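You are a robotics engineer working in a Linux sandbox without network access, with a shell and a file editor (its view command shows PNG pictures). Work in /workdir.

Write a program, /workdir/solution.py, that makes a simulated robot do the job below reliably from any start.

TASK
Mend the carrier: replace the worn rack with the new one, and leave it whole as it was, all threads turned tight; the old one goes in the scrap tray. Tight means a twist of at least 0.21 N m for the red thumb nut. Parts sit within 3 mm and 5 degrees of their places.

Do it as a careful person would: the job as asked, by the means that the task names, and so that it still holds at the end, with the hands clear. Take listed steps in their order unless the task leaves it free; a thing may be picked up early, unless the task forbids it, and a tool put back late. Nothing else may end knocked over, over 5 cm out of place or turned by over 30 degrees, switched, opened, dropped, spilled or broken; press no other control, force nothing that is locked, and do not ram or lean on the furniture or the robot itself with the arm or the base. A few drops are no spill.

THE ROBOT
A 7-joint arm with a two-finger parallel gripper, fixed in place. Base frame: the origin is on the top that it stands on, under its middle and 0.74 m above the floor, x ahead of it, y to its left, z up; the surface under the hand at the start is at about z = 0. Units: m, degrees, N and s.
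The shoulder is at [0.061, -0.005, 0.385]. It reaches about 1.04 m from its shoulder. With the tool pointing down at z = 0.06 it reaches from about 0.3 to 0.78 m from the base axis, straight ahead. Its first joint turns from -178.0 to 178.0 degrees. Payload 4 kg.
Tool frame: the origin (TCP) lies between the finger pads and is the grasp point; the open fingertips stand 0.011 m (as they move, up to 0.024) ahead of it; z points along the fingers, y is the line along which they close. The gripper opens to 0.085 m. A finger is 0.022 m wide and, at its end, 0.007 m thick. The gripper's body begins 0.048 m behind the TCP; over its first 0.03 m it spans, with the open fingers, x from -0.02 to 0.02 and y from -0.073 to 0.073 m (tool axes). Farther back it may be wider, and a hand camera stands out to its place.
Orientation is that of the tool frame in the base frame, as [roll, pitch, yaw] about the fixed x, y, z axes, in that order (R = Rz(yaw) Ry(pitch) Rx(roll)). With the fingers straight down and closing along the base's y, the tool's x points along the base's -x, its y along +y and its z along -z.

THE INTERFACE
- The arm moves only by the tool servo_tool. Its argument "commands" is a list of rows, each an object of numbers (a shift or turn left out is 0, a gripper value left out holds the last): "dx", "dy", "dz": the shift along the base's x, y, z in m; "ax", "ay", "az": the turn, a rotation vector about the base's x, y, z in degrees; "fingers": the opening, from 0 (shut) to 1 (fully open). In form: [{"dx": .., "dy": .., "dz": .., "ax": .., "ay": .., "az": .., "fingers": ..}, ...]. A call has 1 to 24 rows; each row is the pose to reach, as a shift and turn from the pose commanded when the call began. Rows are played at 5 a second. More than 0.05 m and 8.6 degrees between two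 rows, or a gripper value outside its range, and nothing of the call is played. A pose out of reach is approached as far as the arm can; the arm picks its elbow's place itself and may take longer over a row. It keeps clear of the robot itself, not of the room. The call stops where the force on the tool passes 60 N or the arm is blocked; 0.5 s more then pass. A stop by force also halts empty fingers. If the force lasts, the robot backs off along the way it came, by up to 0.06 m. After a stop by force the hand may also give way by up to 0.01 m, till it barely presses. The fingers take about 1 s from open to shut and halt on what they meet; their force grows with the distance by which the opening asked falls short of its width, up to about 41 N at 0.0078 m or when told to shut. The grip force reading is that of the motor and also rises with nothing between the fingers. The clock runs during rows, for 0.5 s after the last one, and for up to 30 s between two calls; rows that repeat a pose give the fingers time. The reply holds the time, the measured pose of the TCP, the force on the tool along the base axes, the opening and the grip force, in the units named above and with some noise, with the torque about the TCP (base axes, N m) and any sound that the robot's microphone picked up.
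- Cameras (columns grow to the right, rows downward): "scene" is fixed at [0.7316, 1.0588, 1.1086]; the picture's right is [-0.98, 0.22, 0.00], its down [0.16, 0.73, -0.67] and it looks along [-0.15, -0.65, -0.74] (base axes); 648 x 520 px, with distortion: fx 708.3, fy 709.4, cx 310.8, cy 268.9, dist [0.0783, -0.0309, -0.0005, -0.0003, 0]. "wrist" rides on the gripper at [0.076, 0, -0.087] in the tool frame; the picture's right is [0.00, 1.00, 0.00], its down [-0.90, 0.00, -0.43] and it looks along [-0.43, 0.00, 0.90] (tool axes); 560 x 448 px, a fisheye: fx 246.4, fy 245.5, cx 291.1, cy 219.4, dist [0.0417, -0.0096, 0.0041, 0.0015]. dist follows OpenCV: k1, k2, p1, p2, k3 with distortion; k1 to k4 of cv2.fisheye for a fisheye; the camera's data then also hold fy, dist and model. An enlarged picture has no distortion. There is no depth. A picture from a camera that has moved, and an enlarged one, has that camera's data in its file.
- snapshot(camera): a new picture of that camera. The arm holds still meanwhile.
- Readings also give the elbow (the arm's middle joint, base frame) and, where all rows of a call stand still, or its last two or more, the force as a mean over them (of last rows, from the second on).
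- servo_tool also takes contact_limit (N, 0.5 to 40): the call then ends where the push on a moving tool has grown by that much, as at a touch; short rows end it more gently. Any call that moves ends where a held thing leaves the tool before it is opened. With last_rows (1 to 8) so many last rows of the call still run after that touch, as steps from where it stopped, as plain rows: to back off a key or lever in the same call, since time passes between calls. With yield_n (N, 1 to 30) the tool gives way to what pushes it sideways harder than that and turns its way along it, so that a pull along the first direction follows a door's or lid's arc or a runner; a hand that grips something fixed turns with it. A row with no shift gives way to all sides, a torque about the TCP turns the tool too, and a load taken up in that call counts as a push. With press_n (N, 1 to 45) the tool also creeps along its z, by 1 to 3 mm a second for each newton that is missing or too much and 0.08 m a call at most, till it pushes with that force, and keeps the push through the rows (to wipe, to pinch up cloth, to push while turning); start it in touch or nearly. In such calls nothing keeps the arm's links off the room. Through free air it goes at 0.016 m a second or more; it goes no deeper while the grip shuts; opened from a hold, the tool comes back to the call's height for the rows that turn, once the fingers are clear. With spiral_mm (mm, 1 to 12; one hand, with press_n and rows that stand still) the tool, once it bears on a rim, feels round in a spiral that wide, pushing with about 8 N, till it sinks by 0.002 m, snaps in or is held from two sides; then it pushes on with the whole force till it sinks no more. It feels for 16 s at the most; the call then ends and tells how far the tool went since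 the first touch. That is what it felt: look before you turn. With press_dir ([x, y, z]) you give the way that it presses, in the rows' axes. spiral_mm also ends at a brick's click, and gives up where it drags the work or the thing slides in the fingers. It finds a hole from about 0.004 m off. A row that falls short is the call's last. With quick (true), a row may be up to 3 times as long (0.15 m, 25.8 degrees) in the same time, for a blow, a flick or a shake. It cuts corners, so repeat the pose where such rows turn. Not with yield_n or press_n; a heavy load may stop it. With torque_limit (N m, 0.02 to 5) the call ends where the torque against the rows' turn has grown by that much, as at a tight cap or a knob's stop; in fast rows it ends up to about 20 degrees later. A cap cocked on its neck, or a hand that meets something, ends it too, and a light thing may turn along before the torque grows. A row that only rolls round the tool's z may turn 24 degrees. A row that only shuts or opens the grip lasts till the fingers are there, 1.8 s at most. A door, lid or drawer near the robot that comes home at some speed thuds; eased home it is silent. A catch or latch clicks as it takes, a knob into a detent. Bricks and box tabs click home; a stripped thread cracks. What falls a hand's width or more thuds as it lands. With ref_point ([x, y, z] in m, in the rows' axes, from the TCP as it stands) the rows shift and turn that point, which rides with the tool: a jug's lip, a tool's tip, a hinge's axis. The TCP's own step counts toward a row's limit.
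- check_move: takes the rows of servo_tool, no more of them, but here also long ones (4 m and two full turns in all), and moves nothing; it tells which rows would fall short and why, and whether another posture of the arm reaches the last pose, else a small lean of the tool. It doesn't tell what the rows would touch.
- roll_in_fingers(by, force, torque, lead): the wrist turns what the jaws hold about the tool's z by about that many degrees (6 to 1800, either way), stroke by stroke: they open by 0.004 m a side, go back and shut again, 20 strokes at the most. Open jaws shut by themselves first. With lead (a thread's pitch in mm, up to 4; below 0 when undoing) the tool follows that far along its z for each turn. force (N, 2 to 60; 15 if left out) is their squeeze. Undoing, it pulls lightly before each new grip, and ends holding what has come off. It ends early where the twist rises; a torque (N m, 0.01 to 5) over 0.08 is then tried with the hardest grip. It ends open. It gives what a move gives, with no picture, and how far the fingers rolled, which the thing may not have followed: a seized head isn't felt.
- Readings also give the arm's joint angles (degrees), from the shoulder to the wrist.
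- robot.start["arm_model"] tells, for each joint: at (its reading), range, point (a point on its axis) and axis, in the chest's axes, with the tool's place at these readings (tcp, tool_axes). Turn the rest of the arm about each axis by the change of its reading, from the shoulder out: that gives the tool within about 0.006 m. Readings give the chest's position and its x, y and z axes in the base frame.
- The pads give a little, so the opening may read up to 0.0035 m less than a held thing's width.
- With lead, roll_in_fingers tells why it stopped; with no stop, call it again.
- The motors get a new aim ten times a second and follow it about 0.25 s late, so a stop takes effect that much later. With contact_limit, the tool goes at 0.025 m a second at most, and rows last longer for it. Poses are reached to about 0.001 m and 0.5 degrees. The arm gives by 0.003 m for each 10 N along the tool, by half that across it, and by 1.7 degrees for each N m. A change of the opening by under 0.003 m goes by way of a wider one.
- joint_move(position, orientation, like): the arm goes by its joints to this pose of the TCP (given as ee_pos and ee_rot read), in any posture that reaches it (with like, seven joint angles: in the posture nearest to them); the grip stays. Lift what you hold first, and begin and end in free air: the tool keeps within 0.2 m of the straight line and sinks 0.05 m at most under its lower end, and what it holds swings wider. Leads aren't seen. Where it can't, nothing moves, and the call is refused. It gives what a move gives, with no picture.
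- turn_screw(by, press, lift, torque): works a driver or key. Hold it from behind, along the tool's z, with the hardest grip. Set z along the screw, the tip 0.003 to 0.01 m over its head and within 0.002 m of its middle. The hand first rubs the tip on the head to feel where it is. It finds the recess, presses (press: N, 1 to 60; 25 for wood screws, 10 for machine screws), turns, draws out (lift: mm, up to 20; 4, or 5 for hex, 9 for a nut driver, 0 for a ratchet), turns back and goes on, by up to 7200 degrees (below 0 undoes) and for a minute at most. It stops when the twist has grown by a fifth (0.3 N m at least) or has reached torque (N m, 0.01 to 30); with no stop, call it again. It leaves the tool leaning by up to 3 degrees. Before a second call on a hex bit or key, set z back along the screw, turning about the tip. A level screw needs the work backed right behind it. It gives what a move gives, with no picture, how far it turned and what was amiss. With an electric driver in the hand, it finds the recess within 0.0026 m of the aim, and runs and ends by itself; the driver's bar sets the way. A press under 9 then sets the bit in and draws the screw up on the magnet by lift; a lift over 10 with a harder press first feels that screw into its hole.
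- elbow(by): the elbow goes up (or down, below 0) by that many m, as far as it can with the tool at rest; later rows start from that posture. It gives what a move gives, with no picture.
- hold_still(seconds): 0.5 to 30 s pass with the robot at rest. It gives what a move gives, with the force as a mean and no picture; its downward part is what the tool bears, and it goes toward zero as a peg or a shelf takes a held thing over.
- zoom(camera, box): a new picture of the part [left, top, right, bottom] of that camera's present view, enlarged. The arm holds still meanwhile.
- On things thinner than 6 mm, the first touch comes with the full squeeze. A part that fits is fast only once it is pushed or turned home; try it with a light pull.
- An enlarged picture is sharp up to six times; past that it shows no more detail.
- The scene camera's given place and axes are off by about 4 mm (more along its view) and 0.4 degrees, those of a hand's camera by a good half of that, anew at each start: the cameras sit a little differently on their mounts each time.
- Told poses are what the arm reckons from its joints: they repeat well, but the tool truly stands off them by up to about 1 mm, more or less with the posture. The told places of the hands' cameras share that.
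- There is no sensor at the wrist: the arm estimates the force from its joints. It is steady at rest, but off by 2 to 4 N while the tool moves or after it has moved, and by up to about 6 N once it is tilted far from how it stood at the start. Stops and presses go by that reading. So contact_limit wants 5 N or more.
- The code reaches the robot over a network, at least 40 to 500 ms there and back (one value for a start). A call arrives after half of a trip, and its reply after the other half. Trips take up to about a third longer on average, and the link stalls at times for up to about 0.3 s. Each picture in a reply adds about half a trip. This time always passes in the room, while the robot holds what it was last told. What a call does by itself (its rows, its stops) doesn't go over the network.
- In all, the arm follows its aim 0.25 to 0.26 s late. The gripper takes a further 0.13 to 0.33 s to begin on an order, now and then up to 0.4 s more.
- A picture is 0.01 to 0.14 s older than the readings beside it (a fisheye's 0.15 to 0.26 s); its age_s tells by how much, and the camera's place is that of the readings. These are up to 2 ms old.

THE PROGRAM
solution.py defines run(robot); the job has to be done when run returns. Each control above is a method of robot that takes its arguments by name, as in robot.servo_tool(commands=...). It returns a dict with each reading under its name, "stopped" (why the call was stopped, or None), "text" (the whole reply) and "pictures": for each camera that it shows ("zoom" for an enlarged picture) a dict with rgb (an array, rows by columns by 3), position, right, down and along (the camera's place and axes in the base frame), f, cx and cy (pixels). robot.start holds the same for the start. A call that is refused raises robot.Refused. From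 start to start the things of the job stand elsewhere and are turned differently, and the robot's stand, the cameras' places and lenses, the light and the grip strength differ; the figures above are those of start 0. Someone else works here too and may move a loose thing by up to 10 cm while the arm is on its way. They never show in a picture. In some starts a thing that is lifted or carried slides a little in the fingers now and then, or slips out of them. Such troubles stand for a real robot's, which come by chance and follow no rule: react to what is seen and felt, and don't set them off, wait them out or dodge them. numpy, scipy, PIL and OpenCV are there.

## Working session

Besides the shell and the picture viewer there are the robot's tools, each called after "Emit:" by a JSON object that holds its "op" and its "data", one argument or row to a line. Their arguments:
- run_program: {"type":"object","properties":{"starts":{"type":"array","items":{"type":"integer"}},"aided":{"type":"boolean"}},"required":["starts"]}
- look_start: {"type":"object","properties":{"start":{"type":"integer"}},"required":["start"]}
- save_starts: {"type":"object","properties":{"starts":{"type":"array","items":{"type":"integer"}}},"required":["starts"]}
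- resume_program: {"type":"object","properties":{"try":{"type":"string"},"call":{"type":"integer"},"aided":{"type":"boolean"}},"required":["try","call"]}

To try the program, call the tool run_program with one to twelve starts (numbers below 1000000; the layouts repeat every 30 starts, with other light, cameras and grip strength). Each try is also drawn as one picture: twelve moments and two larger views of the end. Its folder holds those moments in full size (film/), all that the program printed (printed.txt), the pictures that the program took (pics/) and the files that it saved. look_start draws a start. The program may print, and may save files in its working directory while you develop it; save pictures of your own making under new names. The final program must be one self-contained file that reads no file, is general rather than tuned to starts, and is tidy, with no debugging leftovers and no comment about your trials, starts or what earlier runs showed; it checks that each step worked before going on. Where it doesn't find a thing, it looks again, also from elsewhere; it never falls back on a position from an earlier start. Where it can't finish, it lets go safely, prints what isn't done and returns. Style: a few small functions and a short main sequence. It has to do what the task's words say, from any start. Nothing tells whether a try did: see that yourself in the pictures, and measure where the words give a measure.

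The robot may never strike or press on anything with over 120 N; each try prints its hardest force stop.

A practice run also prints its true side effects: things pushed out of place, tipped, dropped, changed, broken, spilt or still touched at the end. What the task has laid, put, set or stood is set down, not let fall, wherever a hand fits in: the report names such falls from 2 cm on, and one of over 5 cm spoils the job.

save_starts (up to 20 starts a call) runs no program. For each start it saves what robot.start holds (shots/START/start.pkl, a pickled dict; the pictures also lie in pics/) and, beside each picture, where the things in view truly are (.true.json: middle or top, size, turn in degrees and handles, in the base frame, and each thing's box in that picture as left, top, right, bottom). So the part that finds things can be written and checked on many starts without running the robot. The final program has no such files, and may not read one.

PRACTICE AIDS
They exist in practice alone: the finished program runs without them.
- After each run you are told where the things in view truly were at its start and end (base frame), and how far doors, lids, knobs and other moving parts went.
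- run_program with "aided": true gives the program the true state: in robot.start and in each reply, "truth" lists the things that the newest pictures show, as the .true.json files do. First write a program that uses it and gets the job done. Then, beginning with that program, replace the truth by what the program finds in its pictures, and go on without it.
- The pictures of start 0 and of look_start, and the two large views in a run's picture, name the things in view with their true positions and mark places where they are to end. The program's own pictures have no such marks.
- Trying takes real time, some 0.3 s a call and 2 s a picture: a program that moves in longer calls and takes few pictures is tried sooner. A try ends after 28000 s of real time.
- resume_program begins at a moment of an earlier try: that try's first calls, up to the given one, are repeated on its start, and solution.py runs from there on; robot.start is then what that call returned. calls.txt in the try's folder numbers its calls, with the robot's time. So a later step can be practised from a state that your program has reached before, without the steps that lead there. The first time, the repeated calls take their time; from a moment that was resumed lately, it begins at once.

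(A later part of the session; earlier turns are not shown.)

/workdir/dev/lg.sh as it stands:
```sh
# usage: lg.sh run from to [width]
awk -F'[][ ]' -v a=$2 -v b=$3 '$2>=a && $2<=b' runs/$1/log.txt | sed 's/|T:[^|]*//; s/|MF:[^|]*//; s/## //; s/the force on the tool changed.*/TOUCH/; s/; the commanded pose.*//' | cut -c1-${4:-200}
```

Emit:
{"op": "run_program", "data": {
  "starts": [10,21,17,1,12,18,27,13,7,3,23,11],
  "aided": true
}}

```text
start 10: the program ran to its end; ended at 782 s after 291 calls; force stops 0; side effects: none; picture: runs/020_start10/film.png
truly, at the start (base frame, m): rack middle [0.078, 0.346, 0.018], turned 177.0 degrees; green end block middle [0.307, 0.245, 0.046], turned 0.0 degrees; green end block middle [0.552, 0.245, 0.046], turned 0.0 degrees; red thumb nut middle [0.307, 0.245, 0.066], turned 0.0 degrees; red thumb nut middle [0.552, 0.245, 0.066], turned 0.0 degrees; worn rack middle [0.43, 0.245, 0.04], turned 0.0 degrees; mend scrap top [0.72, 0.37, 0.004], turned 0.0 degrees
truly, at the end (base frame, m): rack middle [0.43, 0.245, 0.04], turned 0.0 degrees; green end block middle [0.308, 0.245, 0.046], turned 0.0 degrees; green end block middle [0.553, 0.245, 0.046], turned 0.0 degrees; red thumb nut middle [0.308, 0.245, 0.066], turned -142.0 degrees; red thumb nut middle [0.552, 0.245, 0.066], turned -128.0 degrees; worn rack middle [0.711, 0.372, 0.022], turned 0.0 degrees; mend scrap top [0.72, 0.37, 0.004], turned 0.0 degrees; scrap tray middle [0.72, 0.37, 0.018], turned 0.0 degrees; leaflet middle [0.486, 0.592, 0.133], turned -3.0 degrees
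[79 210s] Amiss: injected drop
[291 782s] The carrier is mended.

start 21: the program ran to its end; ended at 910 s after 427 calls; force stops 0; side effects: none; picture: runs/020_start21/film.png
truly, at the start (base frame, m): rack middle [0.616, 0.423, 0.018], turned 137.0 degrees; green end block middle [0.521, 0.246, 0.046], turned -135.0 degrees; green end block middle [0.348, 0.072, 0.046], turned -135.0 degrees; red thumb nut middle [0.521, 0.246, 0.066], turned -135.0 degrees; red thumb nut middle [0.348, 0.072, 0.066], turned -135.0 degrees; worn rack middle [0.435, 0.159, 0.04], turned -135.0 degrees; mend scrap top [0.318, -0.134, 0.004], turned -135.0 degrees
truly, at the end (base frame, m): rack middle [0.435, 0.159, 0.04], turned -135.0 degrees; green end block middle [0.522, 0.246, 0.046], turned -135.0 degrees; green end block middle [0.348, 0.073, 0.046], turned -135.0 degrees; red thumb nut middle [0.521, 0.246, 0.066], turned 121.0 degrees; red thumb nut middle [0.348, 0.072, 0.066], turned 167.0 degrees; worn rack middle [0.325, -0.126, 0.022], turned -135.0 degrees; mend scrap top [0.318, -0.134, 0.004], turned -135.0 degrees; leaflet middle [0.638, -0.093, 0.133], turned -128.0 degrees
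[76 167s] Amiss: injected drop
[116 278s] Amiss: injected drop
[173 378s] Amiss: injected drop
[190 411s] Amiss: injected drop
[427 910s] The carrier is mended.

start 17: the program ran to its end; ended at 690 s after 280 calls; force stops 0; side effects: none; picture: runs/020_start17/film.png
truly, at the start (base frame, m): rack middle [0.655, 0.429, 0.018], turned 114.0 degrees; green end block middle [0.592, 0.316, 0.046], turned -135.0 degrees; green end block middle [0.419, 0.143, 0.046], turned -135.0 degrees; red thumb nut middle [0.592, 0.316, 0.066], turned -135.0 degrees; red thumb nut middle [0.419, 0.143, 0.066], turned -135.0 degrees; worn rack middle [0.506, 0.23, 0.04], turned -135.0 degrees; mend scrap top [0.389, -0.064, 0.004], turned -135.0 degrees; leaflet middle [0.683, -0.03, 0.133], turned -133.0 degrees; scrap tray middle [0.389, -0.064, 0.018], turned -135.0 degrees
truly, at the end (base frame, m): rack middle [0.658, 0.43, 0.018], turned 115.0 degrees; green end block middle [0.457, 0.365, 0.012], turned -135.0 degrees; green end block middle [0.567, 0.109, 0.012], turned -153.0 degrees; red thumb nut middle [0.56, 0.385, 0.008], turned -160.0 degrees; red thumb nut middle [0.33, 0.237, 0.008], turned 179.0 degrees; worn rack middle [0.411, 0.496, 0.017], turned -133.0 degrees; mend scrap top [0.4, -0.077, 0.004], turned -141.0 degrees
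[114 335s] Amiss: injected drop
[125 354s] Amiss: stopped in row 7: the held thing left the tool; the commanded pose is now the measured one
[155 414s] Amiss: injected drop
[174 451s] Amiss: injected drop
[191 492s] Amiss: a pose was out of reach
[209 533s] Amiss: a pose was out of reach
[227 574s] Amiss: a pose was out of reach
[244 612s] Amiss: stopped in row 1: the held thing left the tool; the commanded pose is now the measured one
[260 647s] Amiss: a pose was out of reach
[277 686s] Amiss: stopped in row 1: the held thing left the tool; the commanded pose is now the measured one
[280 690s] Not done: scrap, the worn rack
[280 690s] Not done: put on, the new rack
[280 690s] Not done: put on, the near block
[280 690s] Not done: put on, the far block
[280 690s] Not done: screw on, the near nut
[280 690s] Not done: screw on, the far nut

start 1: the program ran to its end; ended at 875 s after 411 calls; force stops 0; side effects: none; picture: runs/020_start1/film.png
truly, at the start (base frame, m): rack middle [0.625, 0.456, 0.018], turned -65.0 degrees; green end block middle [0.486, 0.281, 0.046], turned -135.0 degrees; green end block middle [0.313, 0.108, 0.046], turned -135.0 degrees; red thumb nut middle [0.486, 0.281, 0.066], turned -135.0 degrees; red thumb nut middle [0.313, 0.108, 0.066], turned -135.0 degrees; worn rack middle [0.4, 0.194, 0.04], turned -135.0 degrees; mend scrap top [0.283, -0.099, 0.004], turned -135.0 degrees; leaflet middle [0.56, -0.098, 0.133], turned -139.0 degrees; scrap tray middle [0.283, -0.099, 0.018], turned -135.0 degrees
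truly, at the end (base frame, m): rack middle [0.399, 0.194, 0.04], turned -135.0 degrees; green end block middle [0.486, 0.281, 0.046], turned -45.0 degrees; green end block middle [0.313, 0.108, 0.046], turned -135.0 degrees; red thumb nut middle [0.486, 0.281, 0.066], turned 138.0 degrees; red thumb nut middle [0.313, 0.108, 0.066], turned -47.0 degrees; worn rack middle [0.29, -0.091, 0.022], turned -135.0 degrees; leaflet middle [0.56, -0.098, 0.133], turned -139.0 degrees
[77 170s] Amiss: injected drop
[126 309s] Amiss: injected drop
[164 369s] Amiss: injected drop
[166 373s] Amiss: injected drop
[287 565s] Amiss: stopped in row 7: the held thing left the tool; the commanded pose is now the measured one
[411 875s] The carrier is mended.

start 12: the program ran to its end; ended at 917 s after 386 calls; force stops 0; side effects: none; picture: runs/020_start12/film.png
truly, at the start (base frame, m): rack middle [0.54, 0.153, 0.018], turned -122.0 degrees; green end block middle [0.486, 0.281, 0.046], turned -135.0 degrees; green end block middle [0.313, 0.108, 0.046], turned -135.0 degrees; red thumb nut middle [0.486, 0.281, 0.066], turned -135.0 degrees; red thumb nut middle [0.313, 0.108, 0.066], turned -135.0 degrees; worn rack middle [0.4, 0.194, 0.04], turned -135.0 degrees; mend scrap top [0.283, -0.099, 0.004], turned -135.0 degrees
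truly, at the end (base frame, m): rack middle [0.399, 0.194, 0.04], turned -135.0 degrees; green end block middle [0.486, 0.281, 0.046], turned -135.0 degrees; green end block middle [0.313, 0.108, 0.046], turned -135.0 degrees; red thumb nut middle [0.82, 0.506, 0.014], turned 16.0 degrees; red thumb nut middle [0.313, 0.108, 0.066], turned 147.0 degrees; worn rack middle [0.288, -0.092, 0.022], turned -135.0 degrees; mend scrap top [0.283, -0.099, 0.004], turned -135.0 degrees; leaflet middle [0.595, -0.104, 0.133], turned -134.0 degrees; scrap tray middle [0.283, -0.099, 0.018], turned -135.0 degrees
[64 170s] Amiss: injected drop
[77 195s] Amiss: injected drop
[114 322s] Amiss: injected drop
[153 414s] Amiss: injected drop
[296 739s] Amiss: the fingers missed the far nut
[308 764s] Amiss: the fingers missed the far nut
[320 788s] Amiss: stopped in row 1: the held thing left the tool; the commanded pose is now the measured one
[335 823s] Amiss: the fingers missed the far nut
[348 849s] Amiss: the fingers missed the far nut
[362 874s] Amiss: the far nut was not found
[374 895s] Amiss: the far nut was not found
[386 916s] Amiss: the far nut was not found
[386 916s] Not done: screw on, the far nut

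start 18: the program ran to its end; ended at 716 s after 301 calls; force stops 0; side effects: none; picture: runs/020_start18/film.png
truly, at the start (base frame, m): rack middle [0.055, 0.285, 0.018], turned 46.0 degrees; green end block middle [0.307, 0.245, 0.046], turned 0.0 degrees; green end block middle [0.552, 0.245, 0.046], turned 0.0 degrees; red thumb nut middle [0.307, 0.245, 0.066], turned 0.0 degrees; red thumb nut middle [0.552, 0.245, 0.066], turned 0.0 degrees; worn rack middle [0.43, 0.245, 0.04], turned 0.0 degrees; mend scrap top [0.72, 0.37, 0.004], turned 0.0 degrees; leaflet middle [0.359, 0.58, 0.133], turned -3.0 degrees
truly, at the end (base frame, m): rack middle [0.43, 0.245, 0.04], turned 0.0 degrees; green end block middle [0.307, 0.245, 0.046], turned 0.0 degrees; green end block middle [0.553, 0.245, 0.046], turned 0.0 degrees; red thumb nut middle [0.307, 0.245, 0.066], turned -138.0 degrees; red thumb nut middle [0.552, 0.245, 0.066], turned -113.0 degrees; worn rack middle [0.711, 0.373, 0.022], turned 0.0 degrees; mend scrap top [0.72, 0.37, 0.004], turned 0.0 degrees; scrap tray middle [0.72, 0.37, 0.018], turned 0.0 degrees; leaflet middle [0.359, 0.58, 0.133], turned -3.0 degrees
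[301 716s] The carrier is mended.

start 27: the program ran to its end; ended at 535 s after 229 calls; force stops 9, the hardest at 62 N; side effects: mend rack is still touched; picture: runs/020_start27/film.png
truly, at the start (base frame, m): rack middle [0.023, 0.385, 0.018], turned -26.0 degrees; green end block middle [0.308, 0.245, 0.046], turned 0.0 degrees; green end block middle [0.553, 0.245, 0.046], turned 0.0 degrees; red thumb nut middle [0.308, 0.245, 0.066], turned 0.0 degrees; red thumb nut middle [0.553, 0.245, 0.066], turned 0.0 degrees; worn rack middle [0.43, 0.245, 0.04], turned 0.0 degrees; mend scrap top [0.72, 0.37, 0.004], turned 0.0 degrees; leaflet middle [0.419, 0.574, 0.133], turned 4.0 degrees
truly, at the end (base frame, m): rack middle [0.429, 0.245, 0.065], turned 180.0 degrees; green end block middle [0.59, 0.135, 0.012], turned 0.0 degrees; red thumb nut middle [0.27, 0.355, 0.008], turned -123.0 degrees; red thumb nut middle [0.65, 0.235, 0.008], turned -111.0 degrees; worn rack middle [0.709, 0.365, 0.022], turned 1.0 degrees; mend scrap top [0.721, 0.364, 0.004], turned 1.0 degrees; scrap tray middle [0.721, 0.364, 0.018], turned 1.0 degrees; leaflet middle [0.419, 0.574, 0.133], turned 4.0 degrees
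[139 360s] Amiss: injected drop
[156 395s] Amiss: injected drop
[169 431s] Amiss: the fingers met something on the way to the worn rack
[220 520s] Amiss: stopped in row 5: the force on the tool passed its limit at 60 N (the readings are from after the stop); the commanded pose is now the measured one
[221 522s] Amiss: stopped in row 3: the force on the tool passed its limit at 60 N (the readings are from after the stop); the commanded pose is now the measured one
[222 524s] Amiss: stopped in row 3: the force on the tool passed its limit at 60 N (the readings are from after the stop); the commanded pose is now the measured one
[224 527s] Amiss: stopped in row 1: the force on the tool passed its limit at 62 N (the readings are from after the stop); the commanded pose is now the measured one
[225 528s] Amiss: stopped in row 3: the force on the tool passed its limit at 60 N (the readings are from after the stop); the commanded pose is now the measured one
[226 530s] Amiss: stopped in row 3: the force on the tool passed its limit at 60 N (the readings are from after the stop); the commanded pose is now the measured one
[227 532s] Amiss: stopped in row 3: the force on the tool passed its limit at 60 N (the readings are from after the stop); the commanded pose is now the measured one
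[228 533s] Amiss: stopped in row 3: the force on the tool passed its limit at 60 N (the readings are from after the stop); the commanded pose is now the measured one
[229 535s] The hand could not be cleared: stopped in row 3: the force on the tool passed its limit at 60 N (the readings are from after the stop); the commanded pose is now the measured one
[229 535s] Not done: put on, the new rack
[229 535s] Not done: put on, the near block
[229 535s] Not done: put on, the far block
[229 535s] Not done: screw on, the near nut
[229 535s] Not done: screw on, the far nut

start 13: the program ran to its end; ended at 695 s after 297 calls; force stops 0; side effects: none; picture: runs/020_start13/film.png
truly, at the start (base frame, m): rack middle [0.622, 0.175, 0.018], turned -114.0 degrees; green end block middle [0.592, 0.316, 0.046], turned -135.0 degrees; green end block middle [0.419, 0.143, 0.046], turned -135.0 degrees; red thumb nut middle [0.592, 0.316, 0.066], turned -135.0 degrees; red thumb nut middle [0.419, 0.143, 0.066], turned -135.0 degrees; worn rack middle [0.506, 0.23, 0.04], turned -135.0 degrees; mend scrap top [0.389, -0.064, 0.004], turned -135.0 degrees; scrap tray middle [0.389, -0.064, 0.018], turned -135.0 degrees; leaflet middle [0.676, -0.039, 0.133], turned -137.0 degrees
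truly, at the end (base frame, m): rack middle [0.505, 0.23, 0.04], turned -135.0 degrees; green end block middle [0.592, 0.317, 0.046], turned -135.0 degrees; green end block middle [0.419, 0.143, 0.046], turned -135.0 degrees; red thumb nut middle [0.592, 0.316, 0.066], turned 144.0 degrees; red thumb nut middle [0.419, 0.143, 0.066], turned 145.0 degrees; worn rack middle [0.396, -0.057, 0.022], turned -135.0 degrees; leaflet middle [0.676, -0.039, 0.133], turned -137.0 degrees
[297 694s] The carrier is mended.

start 7: the program ran to its end; ended at 734 s after 309 calls; force stops 0; side effects: none; picture: runs/020_start7/film.png
truly, at the start (base frame, m): rack middle [0.102, 0.431, 0.018], turned -79.0 degrees; green end block middle [0.308, 0.245, 0.046], turned 0.0 degrees; green end block middle [0.553, 0.245, 0.046], turned 0.0 degrees; red thumb nut middle [0.308, 0.245, 0.066], turned 0.0 degrees; red thumb nut middle [0.553, 0.245, 0.066], turned 0.0 degrees; worn rack middle [0.43, 0.245, 0.04], turned 0.0 degrees; mend scrap top [0.72, 0.37, 0.004], turned 0.0 degrees
truly, at the end (base frame, m): rack middle [0.43, 0.245, 0.04], turned 180.0 degrees; green end block middle [0.308, 0.245, 0.046], turned 0.0 degrees; green end block middle [0.553, 0.245, 0.046], turned -89.0 degrees; red thumb nut middle [0.308, 0.245, 0.066], turned -158.0 degrees; red thumb nut middle [0.553, 0.245, 0.066], turned 167.0 degrees; worn rack middle [0.711, 0.373, 0.022], turned 0.0 degrees; mend scrap top [0.72, 0.37, 0.004], turned 0.0 degrees; scrap tray middle [0.72, 0.37, 0.018], turned 0.0 degrees; leaflet middle [0.491, 0.547, 0.133], turned -3.0 degrees
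[190 414s] Amiss: stopped in row 4: the held thing left the tool; the commanded pose is now the measured one
[309 734s] The carrier is mended.

start 3: the program ran to its end; ended at 856 s after 411 calls; force stops 0; side effects: none; picture: runs/020_start3/film.png
truly, at the start (base frame, m): rack middle [0.791, 0.361, 0.018], turned -134.0 degrees; green end block middle [0.592, 0.316, 0.046], turned -135.0 degrees; green end block middle [0.419, 0.143, 0.046], turned -135.0 degrees; red thumb nut middle [0.592, 0.316, 0.066], turned -135.0 degrees; red thumb nut middle [0.419, 0.143, 0.066], turned -135.0 degrees; worn rack middle [0.506, 0.23, 0.04], turned -135.0 degrees; mend scrap top [0.389, -0.064, 0.004], turned -135.0 degrees
truly, at the end (base frame, m): rack middle [0.506, 0.229, 0.04], turned -135.0 degrees; green end block middle [0.592, 0.317, 0.046], turned -45.0 degrees; green end block middle [0.419, 0.143, 0.046], turned -135.0 degrees; red thumb nut middle [0.592, 0.316, 0.066], turned -148.0 degrees; red thumb nut middle [0.419, 0.143, 0.066], turned 155.0 degrees; worn rack middle [0.396, -0.056, 0.022], turned -135.0 degrees; mend scrap top [0.389, -0.064, 0.004], turned -135.0 degrees; leaflet middle [0.652, -0.079, 0.133], turned -136.0 degrees
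[127 305s] Amiss: injected drop
[204 417s] Amiss: injected drop
[286 527s] Amiss: the far block does not go down onto its seat
[411 856s] The carrier is mended.

start 23: the program ran to its end; ended at 731 s after 298 calls; force stops 0; side effects: none; picture: runs/020_start23/film.png
truly, at the start (base frame, m): rack middle [0.576, 0.15, 0.018], turned 38.0 degrees; green end block middle [0.486, 0.281, 0.046], turned -135.0 degrees; green end block middle [0.313, 0.108, 0.046], turned -135.0 degrees; red thumb nut middle [0.486, 0.281, 0.066], turned -135.0 degrees; red thumb nut middle [0.313, 0.108, 0.066], turned -135.0 degrees; worn rack middle [0.4, 0.194, 0.04], turned -135.0 degrees; mend scrap top [0.283, -0.099, 0.004], turned -135.0 degrees; leaflet middle [0.591, -0.11, 0.133], turned -130.0 degrees; scrap tray middle [0.283, -0.099, 0.018], turned -135.0 degrees
truly, at the end (base frame, m): rack middle [0.4, 0.194, 0.04], turned 45.0 degrees; green end block middle [0.486, 0.281, 0.046], turned -135.0 degrees; green end block middle [0.313, 0.108, 0.046], turned -135.0 degrees; red thumb nut middle [0.486, 0.281, 0.066], turned 133.0 degrees; red thumb nut middle [0.313, 0.108, 0.066], turned 160.0 degrees; worn rack middle [0.29, -0.092, 0.022], turned -135.0 degrees; mend scrap top [0.283, -0.099, 0.004], turned -135.0 degrees; leaflet middle [0.591, -0.11, 0.133], turned -130.0 degrees
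[298 730s] The carrier is mended.

start 11: the program ran to its end; ended at 539 s after 203 calls; force stops 0; side effects: mend worn was dropped, not set down; picture: runs/020_start11/film.png
truly, at the start (base frame, m): rack middle [0.667, 0.345, 0.018], turned 60.0 degrees; green end block middle [0.486, 0.21, 0.046], turned -135.0 degrees; green end block middle [0.313, 0.037, 0.046], turned -135.0 degrees; red thumb nut middle [0.486, 0.21, 0.066], turned -135.0 degrees; red thumb nut middle [0.313, 0.037, 0.066], turned -135.0 degrees; worn rack middle [0.4, 0.124, 0.04], turned -135.0 degrees; mend scrap top [0.283, -0.17, 0.004], turned -135.0 degrees; leaflet middle [0.648, -0.053, 0.133], turned -133.0 degrees; scrap tray middle [0.283, -0.17, 0.018], turned -135.0 degrees
truly, at the end (base frame, m): rack middle [0.667, 0.345, 0.018], turned 60.0 degrees; green end block middle [0.393, 0.301, 0.012], turned -135.0 degrees; green end block middle [0.323, 0.201, 0.012], turned -135.0 degrees; red thumb nut middle [0.519, 0.315, 0.008], turned 178.0 degrees; red thumb nut middle [0.449, 0.017, 0.008], turned -157.0 degrees; worn rack middle [0.319, -0.016, 0.025], turned -158.0 degrees; mend scrap top [0.288, -0.178, 0.004], turned -138.0 degrees; scrap tray middle [0.288, -0.178, 0.018], turned -138.0 degrees; leaflet middle [0.648, -0.053, 0.133], turned -133.0 degrees
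[141 392s] Amiss: injected drop
[153 423s] Amiss: the fingers met something on the way to the worn rack
[161 442s] Amiss: the fingers met something on the way to the worn rack
[169 461s] Amiss: the fingers met something on the way to the worn rack
[177 479s] Amiss: the fingers met something on the way to the worn rack
[185 498s] Amiss: the fingers met something on the way to the worn rack
[193 517s] Amiss: the fingers met something on the way to the worn rack
[201 536s] Amiss: the fingers met something on the way to the worn rack
[203 539s] Not done: scrap, the worn rack
[203 539s] Not done: put on, the new rack
[203 539s] Not done: put on, the near block
[203 539s] Not done: put on, the far block
[203 539s] Not done: screw on, the near nut
[203 539s] Not done: screw on, the far nut
```

```bash
cd /workdir; sh dev/lg.sh 020_start27 196 226 260
```

```text
[196 477s] servo 2 pos:[0.6756,0.3641,0.0776]|rot:[-179.8,-0.1,1.0]|F:[1.9,-0.9,0.0]|op:0.034|ff:41.1|q:[28.9,78.3,-7.4,27.6,7.4,74.2,-31.4]
[197 480s] servo 9 pos:[0.6749,0.3631,0.0312]|rot:[-179.8,0.0,1.0]|F:[0.0,-0.8,-2.4]|op:0.034|ff:41.0|q:[29.0,82.2,-7.1,27.1,7.3,70.8,-31.3]|stopped in row 9:TOUCH
[197 480s] put down -1.543422654272375
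[198 482s] servo 1 pos:[0.6756,0.3639,0.0316]|rot:[-179.8,-0.1,1.0]|F:[1.0,-0.9,-0.8]|op:0.0464|ff:0.0|q:[29.0,82.4,-7.1,26.6,7.3,71.0,-31.3]
[199 483s] servo 3 pos:[0.6754,0.3635,0.1139]|rot:[-179.8,0.0,1.0]|F:[0.9,-1.0,-0.9]|op:0.0464|ff:0.1|q:[29.0,75.6,-7.1,27.0,6.9,77.5,-31.2]
[200 485s] servo 6 pos:[0.7545,0.3652,0.2001]|rot:[-173.9,-12.5,0.5]|F:[0.4,0.2,-0.8]|op:0.0853|ff:0.0|q:[26.5,70.8,-6.9,23.8,7.2,71.7,-28.3]
[200 485s] arrive (0.2,0.1,-0.1|-0.26,0.00,0.07)
[201 485s] spot red 0 0 0.64 (720.9,364.5,0.0|0.00,0.00,2.00)
[201 485s] fit133 red 0 0 (720.6,362.8,-3.7|0.00,0.00,1.75) q=0.69 n=88 ERR [-0.4 -1.2 -4.2] yaw 0.7 tilt 0
[201 485s] located the scrap tray 0 0 (720.6,362.8,0.0|0.00,0.00,1.75)
[202 487s] servo 3 pos:[0.7422,0.3647,0.2004]|rot:[-174.4,-10.8,0.6]|F:[1.5,0.4,0.4]|op:0.0853|ff:0.1|q:[26.7,70.2,-7.0,24.6,6.9,73.2,-28.6]
[202 487s] arrive (-0.1,0.3,-0.4|0.08,0.13,0.14)
[203 487s] spot yellow 0 0 0.66 (708.9,364.3,0.0|0.00,0.00,0.00)
[203 487s] fit134 yellow 0 0 (709.1,364.7,4.0|0.00,0.00,1.07) q=0.92 n=288 ERR [ 0.1 -0.3  0. ] yaw 0.1 tilt 0
[203 487s] located the worn rack 0 0 (709.1,364.7,0.0|0.00,0.00,1.07)
[203 487s] in tray [0.1557 0.021  0.036 ]
[203 487s] STEP put_on the new rack 0
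[204 494s] servo 24 pos:[-0.0093,0.3987,0.2002]|rot:[179.9,0.1,153.6]|F:[1.5,0.2,0.9]|op:0.0853|ff:0.1|q:[69.8,37.3,-44.2,110.3,35.6,46.9,20.0]
[205 494s] servo 1 pos:[-0.0088,0.3985,0.2001]|rot:[179.9,0.0,153.5]|F:[1.5,0.2,1.0]|op:0.0853|ff:0.0|q:[69.7,37.3,-44.2,110.4,35.6,46.8,20.0]
[205 494s] arrive (0.1,-0.3,-0.1|-0.10,0.00,0.16)
[206 494s] spot white 0 0 0.37 (21.4,383.9,0.0|0.00,0.00,154.00)
[206 494s] fit135 white 0 0 (21.1,383.9,4.4|0.00,0.00,153.62) q=0.79 n=292 ERR [-1.9 -1.1  4.4] yaw -0.4 tilt 0
[206 494s] located the new rack 0 0 (21.1,383.9,0.0|0.00,0.00,153.62)
[206 494s] grip the new rack (33.5,0.0,27.5|180.00,0.00,0.00) 105.4
[207 497s] servo 3 pos:[-0.0089,0.3986,0.115]|rot:[-180.0,0.1,153.5]|F:[2.4,-1.1,0.4]|op:0.0483|ff:0.1|q:[76.4,45.8,-34.3,113.7,45.4,34.8,11.8]
[208 498s] servo 4 pos:[-0.0083,0.3984,0.0723]|rot:[179.9,0.1,153.5]|F:[0.8,-1.9,0.4]|op:0.0483|ff:0.1|q:[80.1,50.3,-28.5,114.4,50.6,28.4,7.3]
[208 498s] arrive (-0.7,-0.1,0.2|-0.10,-0.10,0.12)
[209 501s] servo 8 pos:[-0.0089,0.3986,0.0277]|rot:[179.9,0.1,153.5]|F:[0.2,-1.5,1.2]|op:0.0483|ff:0.0|q:[84.4,55.3,-22.0,113.9,55.5,22.0,2.6]
[210 502s] servo 1 pos:[-0.0089,0.3987,0.0281]|rot:[179.9,0.1,153.5]|F:[0.1,-1.4,0.8]|op:0.0483|ff:0.0|q:[84.4,55.2,-22.0,113.9,55.6,22.0,2.6]
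[211 504s] servo 1 pos:[-0.0088,0.3988,0.0281]|rot:[179.9,0.1,153.5]|F:[0.6,-1.0,0.8]|op:0.034|ff:41.1|q:[84.4,55.2,-22.0,113.9,55.5,22.0,2.6]
[212 505s] servo 4 pos:[-0.0084,0.3984,0.116]|rot:[179.9,-0.1,153.4]|F:[0.3,-0.6,-2.7]|op:0.034|ff:41.1|q:[76.3,45.6,-34.2,113.9,45.3,34.5,11.9]
[213 507s] servo 2 pos:[-0.0085,0.3988,0.1561]|rot:[179.9,-0.1,153.5]|F:[0.4,-1.1,-3.8]|op:0.034|ff:40.5|q:[73.1,41.5,-39.1,112.6,40.4,40.2,16.1]
[214 511s] servo 20 pos:[0.4634,0.2437,0.155]|rot:[180.0,-0.1,0.1]|F:[-0.5,-0.6,-1.5]|op:0.034|ff:40.4|q:[28.4,40.2,-4.0,100.3,4.2,39.5,-34.6]
[215 513s] servo 4 pos:[0.4631,0.2442,0.1161]|rot:[179.9,-0.2,0.3]|F:[0.6,-1.3,-2.8]|op:0.034|ff:40.4|q:[28.9,44.5,-3.4,101.4,4.6,34.1,-34.9]
[215 513s] arrive (0.0,-0.1,0.1|-0.10,0.20,-0.35)
[216 513s] fit136 white 0 0 (428.4,243.8,88.0|-0.07,-0.02,0.50) q=0.52 n=276 ERR [ 0.4 -0.2 -0. ] yaw -0.5 tilt 0
[216 513s] held the new rack (-34.8,0.2,28.0|0.03,-0.18,-0.20) 0.52
[217 515s] servo 5 pos:[0.4649,0.2445,0.1049]|rot:[-180.0,-0.1,0.2]|F:[0.8,-0.1,-1.7]|op:0.034|ff:41.0|q:[28.8,45.9,-3.3,101.2,4.6,33.0,-34.8]
[217 515s] hone (0.4,-0.2,-1.9|-0.00,0.10,-0.25)
[218 516s] servo 3 pos:[0.4643,0.2436,0.1032]|rot:[180.0,-0.3,-0.3]|F:[1.6,0.6,-0.9]|op:0.034|ff:40.8|q:[29.0,46.0,-3.1,101.6,4.5,32.3,-35.3]
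[218 516s] align (-0.0,-0.5,53.0|-0.00,-0.30,-0.25)
[219 519s] servo 10 pos:[0.4651,0.2444,0.0707]|rot:[-180.0,-0.3,-0.2]|F:[6.7,2.3,-13.5]|op:0.034|ff:40.8|q:[29.3,49.9,-2.7,101.6,4.6,28.3,-35.2]|stopped in row 7:TOUCH
[219 519s] lowered True 20.70845376403943 (0.8,0.2,20.5|0.00,-0.30,-0.15)
[220 520s] servo 6 pos:[0.4649,0.2444,0.0743]|rot:[-180.0,0.0,-0.1]|F:[2.4,-0.3,-2.1]|op:0.034|ff:40.5|q:[29.2,49.6,-2.8,101.2,4.3,29.3,-34.8]|stops so far:1,the hardest at 60 N|stopped in row 5:the force on the tool passed its limit at 60 N (the readings are 
[220 520s] PRINT Amiss: stopped in row 5: the force on the tool passed its limit at 60 N (the readings are from after the stop)
[221 522s] servo 3 pos:[0.4649,0.2444,0.0747]|rot:[-180.0,0.1,-0.1]|F:[2.2,-0.4,-1.3]|op:0.034|ff:40.9|q:[29.2,49.5,-2.6,101.2,4.1,29.4,-34.6]|stops so far:2,the hardest at 60 N|stopped in row 3:the force on the tool passed its limit at 60 N (the readings are 
[221 522s] PRINT Amiss: stopped in row 3: the force on the tool passed its limit at 60 N (the readings are from after the stop)
[222 524s] servo 3 pos:[0.4651,0.2442,0.0751]|rot:[-180.0,0.0,-0.2]|F:[0.8,-0.2,-4.0]|op:0.034|ff:40.6|q:[29.3,49.5,-2.5,101.3,3.9,29.4,-34.5]|stops so far:3,the hardest at 60 N|stopped in row 3:the force on the tool passed its limit at 60 N (the readings are 
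[222 524s] PRINT Amiss: stopped in row 3: the force on the tool passed its limit at 60 N (the readings are from after the stop)
[223 525s] servo 3 pos:[0.465,0.2442,0.0756]|rot:[179.8,0.1,-0.2]|F:[23.4,13.0,-52.5]|op:0.034|ff:40.7|q:[29.4,49.4,-2.4,101.2,3.8,29.7,-34.6]|stops so far:3,the hardest at 60 N
[224 527s] servo 8 pos:[0.4649,0.2444,0.0765]|rot:[-180.0,-0.1,-0.2]|F:[1.3,-0.1,-2.4]|op:0.034|ff:40.6|q:[29.5,49.2,-2.3,101.4,3.7,29.4,-34.3]|stops so far:4,the hardest at 62 N|stopped in row 1:the force on the tool passed its limit at 62 N (the readings are
[224 527s] PRINT Amiss: stopped in row 1: the force on the tool passed its limit at 62 N (the readings are from after the stop)
[225 528s] servo 3 pos:[0.4649,0.2444,0.0768]|rot:[-180.0,-0.1,-0.1]|F:[-0.2,-1.4,-5.0]|op:0.034|ff:41.0|q:[29.6,49.2,-2.2,101.4,3.5,29.4,-34.2]|stops so far:5,the hardest at 62 N|stopped in row 3:the force on the tool passed its limit at 60 N (the readings ar
[225 528s] PRINT Amiss: stopped in row 3: the force on the tool passed its limit at 60 N (the readings are from after the stop)
[226 530s] servo 3 pos:[0.4647,0.2445,0.0774]|rot:[179.8,-0.2,-0.2]|F:[0.8,-1.1,-5.6]|op:0.034|ff:41.3|q:[29.9,49.1,-1.9,101.5,3.4,29.4,-34.3]|stops so far:6,the hardest at 62 N|stopped in row 3:the force on the tool passed its limit at 60 N (the readings are 
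[226 530s] PRINT Amiss: stopped in row 3: the force on the tool passed its limit at 60 N (the readings are from after the stop)
```

View /workdir/runs/020_start27/film.png

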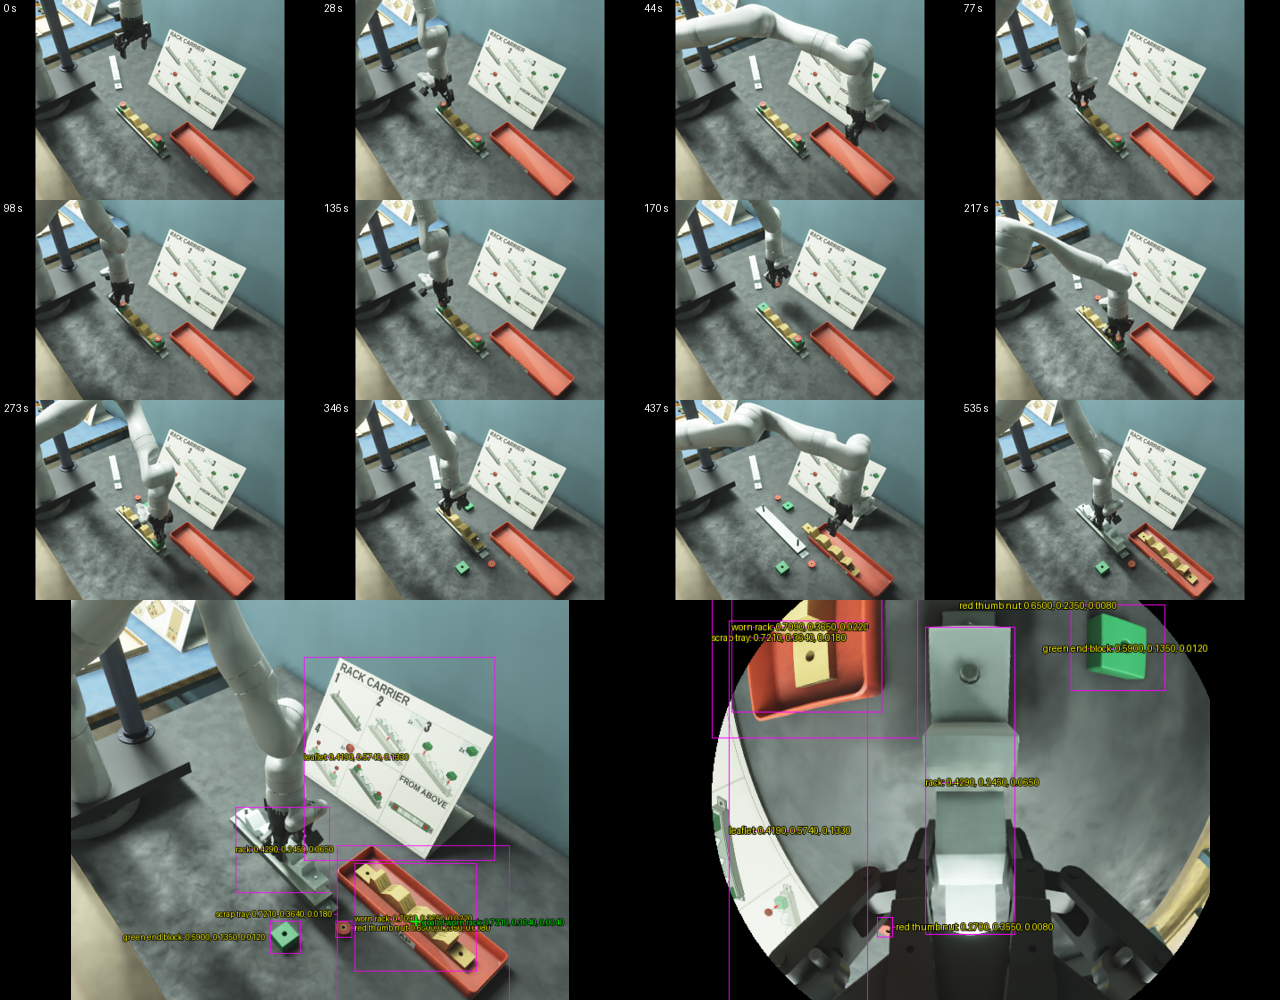

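```bash
cd /workdir && for f in runs/0{09,1?,20}_start*/log.txt; do awk -v f=$f '/STEP/{step=$4" "$5" "$6" "$7} /## servo/{last=$0} /lowered/{ if ($5>2.5||$5<-2.5||$4=="False") {match(last,/F:\[[^]]*\]/); print f, step, $1, $4, substr($5,1,5), $6, substr(last,RSTART,RLENGTH)} }' $f; done 2>/dev/null; echo; cat runs/0{1?,20}_start*/log.txt | grep -c lowered; grep -n "2[12][0-9]" runs/020_start27/calls.txt | sed -n 1,400p | awk -F: '$1>=218 && $1<=222' | cut -c1-900
```

```text
runs/010_start0/log.txt fit_part the new rack [180 0.38080669436817843   F:[-0.7,0.3,-0.7]
runs/010_start0/log.txt fit_part the near block [194 -2.280302124196561   F:[-3.2,1.8,2.0]
runs/010_start0/log.txt fit_part the far block [213 32.449978429701474   F:[-0.3,0.1,0.2]
runs/010_start0/log.txt fit_part the far block [214 -1.95002157029852   F:[-5.1,-1.4,3.0]
runs/010_start0/log.txt fit_nut the near nut [233 0.09369117477642241   F:[-0.1,0.6,1.4]
runs/010_start0/log.txt fit_nut the far nut [281 0.057892508667223286   F:[-1.6,0.9,2.0]
runs/010_start2/log.txt fit_part the new rack [157 0.14858015887366655   F:[0.2,0.3,-1.1]
runs/010_start2/log.txt fit_part the near block [175 21.870232609194698   F:[-0.5,-1.1,1.5]
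runs/010_start2/log.txt fit_part the near block [176 21.77023260919471   F:[1.3,-1.6,1.6]
runs/010_start2/log.txt fit_part the near block [195 21.30383799177972   F:[0.4,-1.4,1.4]
runs/010_start2/log.txt fit_part the near block [196 21.30383799177972   F:[-0.6,-1.4,1.3]
runs/010_start2/log.txt fit_part the near block [217 21.559361072696305   F:[0.2,-0.4,0.9]
runs/010_start2/log.txt fit_part the near block [218 21.459361072696304   F:[0.1,-0.6,2.0]
runs/010_start2/log.txt fit_part the near block [242 21.813816199970677   F:[-0.3,-2.8,2.2]
runs/010_start2/log.txt fit_part the near block [243 21.713816199970676   F:[-3.2,-2.7,3.5]
runs/010_start2/log.txt fit_part the near block [266 22.10576433741551   F:[-1.2,-0.9,1.5]
runs/010_start2/log.txt fit_part the near block [267 22.00576433741551   F:[-0.7,-0.3,1.3]
runs/010_start2/log.txt fit_part the near block [288 22.044874122842117   F:[-0.9,-1.0,2.1]
runs/010_start2/log.txt fit_part the near block [289 22.044874122842117   F:[-0.7,-1.8,1.3]
runs/010_start2/log.txt fit_part the near block [308 21.719968779149625   F:[-0.2,0.2,1.2]
runs/010_start2/log.txt fit_part the near block [309 21.619968779149623   F:[-0.7,-0.5,1.2]
runs/010_start7/log.txt fit_part the new rack [158 -0.05929732671276777   F:[2.1,-0.8,-0.1]
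runs/011_start10/log.txt fit_part the new rack [155 True 32.88 (0.6,-0.4,32.7|-0.20,-0.30,-0.03) F:[-1.9,0.1,-1.4]
runs/011_start10/log.txt fit_part the new rack [160 True 48.13 (0.2,0.4,48.1|0.20,-0.10,0.07) F:[-1.9,0.6,-0.1]
runs/011_start13/log.txt fit_part the far block [179 True 35.57 (-0.2,-0.2,35.6|-0.00,0.10,0.25) F:[0.5,0.3,1.9]
runs/011_start13/log.txt fit_part the far block [184 True 37.29 (0.7,-0.2,37.3|-0.00,0.00,-0.25) F:[1.3,0.9,1.7]
runs/011_start7/log.txt fit_nut the near nut [199 True 6.090 (-1.3,-0.8,6.1|-0.10,0.10,-0.13) F:[0.3,-0.6,2.7]
runs/011_start8/log.txt fit_nut the near nut [199 True 5.793 (-0.0,-1.4,5.8|0.20,0.20,0.32) F:[0.8,0.6,0.9]
runs/011_start8/log.txt fit_nut the near nut [204 True 5.400 (0.7,0.4,5.4|-0.40,-0.20,-0.18) F:[0.3,-1.1,1.0]
runs/011_start8/log.txt fit_nut the near nut [209 True 5.711 (-0.6,-0.1,5.7|0.20,0.10,-0.18) F:[0.0,0.5,1.2]
runs/015_start14/log.txt screw_on the far nut [259 False -0.07 (0.2,0.2,-0.1|0.20,-0.10,-0.00) F:[-1.1,0.8,6.5]
runs/015_start18/log.txt put_on the new rack [157 True 38.52 (0.7,0.2,38.9|0.30,0.58,0.35) F:[2.1,1.4,-5.0]
runs/015_start18/log.txt put_on the far block [203 True 20.96 (-0.5,0.8,21.0|0.10,-0.10,0.05) F:[-0.9,-0.1,-0.3]
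runs/015_start18/log.txt put_on the far block [209 True 36.68 (-0.2,-0.3,36.7|0.10,-0.10,0.05) F:[-0.4,2.0,1.0]
runs/015_start18/log.txt screw_on the near nut [231 True 5.626 (-0.5,-0.7,5.6|0.00,0.00,0.15) F:[1.5,2.0,0.4]
runs/015_start18/log.txt screw_on the near nut [237 True 5.830 (-0.3,-0.6,5.8|0.00,0.00,0.15) F:[1.2,0.9,1.4]
runs/015_start18/log.txt screw_on the near nut [243 True 5.652 (-0.2,0.9,5.7|0.10,0.10,0.15) F:[0.7,-0.8,-0.4]
runs/015_start3/log.txt screw_on the near nut [215 True 4.396 (0.4,0.0,4.4|0.10,-0.10,-0.27) F:[-2.4,0.2,0.7]
runs/015_start3/log.txt screw_on the near nut [221 True 5.696 (0.3,0.3,5.7|0.10,-0.10,0.23) F:[-1.7,0.9,0.5]
runs/015_start3/log.txt screw_on the far nut [273 False -0.30 (0.8,0.3,-0.3|0.20,-0.10,-0.17) F:[-1.6,0.0,7.3]
runs/016_start20/log.txt put_on the far block [332 True 20.50 (-0.5,0.4,20.5|-0.10,0.00,-0.11) F:[-0.5,-0.8,0.3]
runs/016_start20/log.txt put_on the far block [338 True 36.98 (1.1,0.6,37.0|-0.10,0.00,-0.11) F:[0.2,-1.4,0.4]
runs/016_start24/log.txt screw_on the near nut [224 True 5.939 (-0.7,-0.6,5.9|-0.20,0.10,-0.36) F:[-0.4,-0.2,1.8]
runs/016_start29/log.txt put_on the far block [241 True 20.91 (-0.6,0.1,20.9|-0.20,-0.00,-0.10) F:[-2.3,-1.2,0.7]
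runs/016_start29/log.txt put_on the far block [247 True 36.49 (0.3,-0.0,36.5|-0.10,0.00,-0.10) F:[-1.2,0.4,-0.1]
runs/017_start17/log.txt put_on the far block [314 True 34.93 (-0.6,-0.0,34.9|-0.10,-0.10,0.27) F:[-0.4,-0.4,1.6]
runs/017_start17/log.txt put_on the far block [320 True 35.98 (-1.0,-0.1,36.0|-0.10,-0.10,0.27) F:[-0.7,-1.2,0.6]
runs/017_start2/log.txt put_on the far block [191 True 35.31 (0.4,0.1,35.3|0.20,-0.10,-0.09) F:[0.5,-1.1,0.3]
runs/017_start2/log.txt put_on the far block [197 True 35.50 (-1.4,-0.3,35.5|0.20,0.00,-0.09) F:[-0.3,-0.9,0.6]
runs/017_start26/log.txt put_on the near block [253 True 4.867 (0.3,0.2,4.9|0.10,0.10,0.00) F:[-0.6,-1.6,1.0]
runs/017_start26/log.txt put_on the far block [275 True 34.84 (-0.3,-0.2,34.8|0.10,0.00,0.00) F:[-0.1,-1.4,-0.5]
runs/017_start26/log.txt put_on the far block [281 True 35.97 (-0.5,-0.2,36.0|-0.00,0.10,0.00) F:[-0.3,-0.7,0.1]
runs/017_start4/log.txt put_on the far block [287 True 20.77 (-0.8,-0.1,20.8|0.10,0.00,-0.04) F:[-4.1,-0.5,0.6]
runs/017_start4/log.txt put_on the far block [293 True 36.12 (-0.9,-0.1,36.1|0.10,0.00,-0.04) F:[-1.4,0.2,1.3]
runs/017_start6/log.txt put_on the far block [207 True 34.87 (0.1,-0.4,34.9|-0.10,-0.10,0.03) F:[1.0,1.7,-0.6]
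runs/017_start6/log.txt put_on the far block [213 True 36.33 (-0.2,0.2,36.3|-0.10,-0.10,0.03) F:[0.9,-0.4,-0.5]
runs/018_start1/log.txt put_on the far block [311 True 34.61 (-1.2,-0.1,34.6|-0.20,-0.10,-0.29) F:[-0.1,2.0,-0.6]
runs/018_start1/log.txt put_on the far block [317 True 36.43 (0.4,-0.1,36.4|-0.20,-0.10,0.21) F:[-1.0,1.9,-1.0]
runs/018_start13/log.txt put_on the far block [195 True 34.78 (-0.5,-0.2,34.8|-0.10,0.00,0.03) F:[-0.7,1.7,1.6]
runs/018_start13/log.txt put_on the far block [201 True 36.74 (-0.4,-0.3,36.7|-0.10,0.10,0.03) F:[-0.8,-0.3,2.9]
runs/018_start23/log.txt put_on the far block [193 True 35.69 (-0.1,0.2,35.7|0.10,0.00,0.05) F:[-0.6,0.4,0.9]
runs/018_start23/log.txt put_on the far block [199 True 35.70 (-0.8,-0.7,35.7|0.10,0.00,0.05) F:[-0.3,-0.6,1.1]
runs/018_start4/log.txt put_on the far block [237 True 35.33 (-0.6,0.3,35.3|-0.00,0.10,-0.11) F:[-2.1,-0.1,-0.1]
runs/018_start4/log.txt put_on the far block [243 True 36.78 (-0.2,-0.1,36.8|0.00,0.10,-0.21) F:[-1.7,-1.3,-0.4]
runs/020_start1/log.txt put_on the far block [263 True 35.49 (0.1,-0.0,35.5|-0.10,-0.10,0.20) F:[-0.6,1.6,-0.5]
runs/020_start1/log.txt put_on the far block [269 True 36.64 (0.9,0.1,36.6|-0.10,-0.10,0.20) F:[-1.4,0.5,-0.6]
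runs/020_start12/log.txt put_on the far block [226 True 35.80 (-0.0,0.2,35.8|-0.00,0.20,-0.31) F:[-0.6,1.0,0.0]
runs/020_start12/log.txt put_on the far block [232 True 36.60 (-0.4,0.2,36.6|0.00,0.10,-0.31) F:[-0.3,0.8,-0.8]
runs/020_start13/log.txt put_on the far block [192 True 35.66 (-0.3,-0.1,35.7|0.10,0.00,-0.16) F:[-0.1,0.5,2.2]
runs/020_start13/log.txt put_on the far block [198 True 35.86 (-1.4,0.1,35.9|0.10,0.20,-0.16) F:[-0.5,-0.6,4.0]
runs/020_start23/log.txt put_on the far block [195 True 35.31 (-1.0,0.1,35.3|-0.00,0.00,-0.00) F:[-1.4,-0.8,1.2]
runs/020_start23/log.txt put_on the far block [201 True 36.32 (-0.7,0.3,36.3|-0.00,-0.10,-0.00) F:[-0.4,-0.5,1.0]
runs/020_start27/log.txt put_on the new rack [219 True 20.70 (0.8,0.2,20.5|0.00,-0.30,-0.15) F:[6.7,2.3,-13.5]
runs/020_start3/log.txt put_on the far block [249 True 31.35 (-0.0,0.4,31.4|-0.10,0.10,0.33) F:[-1.8,0.8,-0.4]
runs/020_start3/log.txt put_on the far block [255 True 31.45 (0.9,0.6,31.5|-0.10,0.10,0.33) F:[-1.7,-0.8,0.5]
runs/020_start3/log.txt put_on the far block [261 True 28.94 (-0.7,0.2,29.0|-0.10,0.10,0.33) F:[-1.9,0.4,0.4]
runs/020_start3/log.txt put_on the far block [267 True 30.96 (-0.3,-0.9,31.0|-0.10,0.10,-0.07) F:[-1.9,-0.1,0.5]
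runs/020_start3/log.txt put_on the far block [273 True 31.56 (-0.0,1.2,31.6|-0.10,0.10,-0.07) F:[-1.9,1.4,0.5]
runs/020_start3/log.txt put_on the far block [279 True 31.34 (-0.2,0.2,31.4|-0.10,0.10,-0.07) F:[-1.7,1.3,-0.1]
runs/020_start3/log.txt put_on the far block [285 True 30.66 (-0.2,0.1,30.7|-0.10,0.10,0.03) F:[-1.5,-0.3,1.1]
runs/020_start3/log.txt put_on the far block [306 True 34.57 (-0.8,-0.0,34.6|-0.10,0.00,0.13) F:[-1.4,-0.3,-0.1]
runs/020_start3/log.txt put_on the far block [312 True 37.20 (0.7,0.1,37.2|-0.10,-0.10,0.13) F:[-1.3,0.6,1.2]
runs/020_start7/log.txt put_on the far block [212 True 33.76 (-0.6,0.2,33.8|-0.10,-0.10,0.31) F:[-0.2,-0.2,-0.4]

366
218:218 516.4 s servo_tool
219:219 518.7 s servo_tool
220:220 520.4 s servo_tool
221:221 521.9 s servo_tool
222:222 523.5 s servo_tool
```

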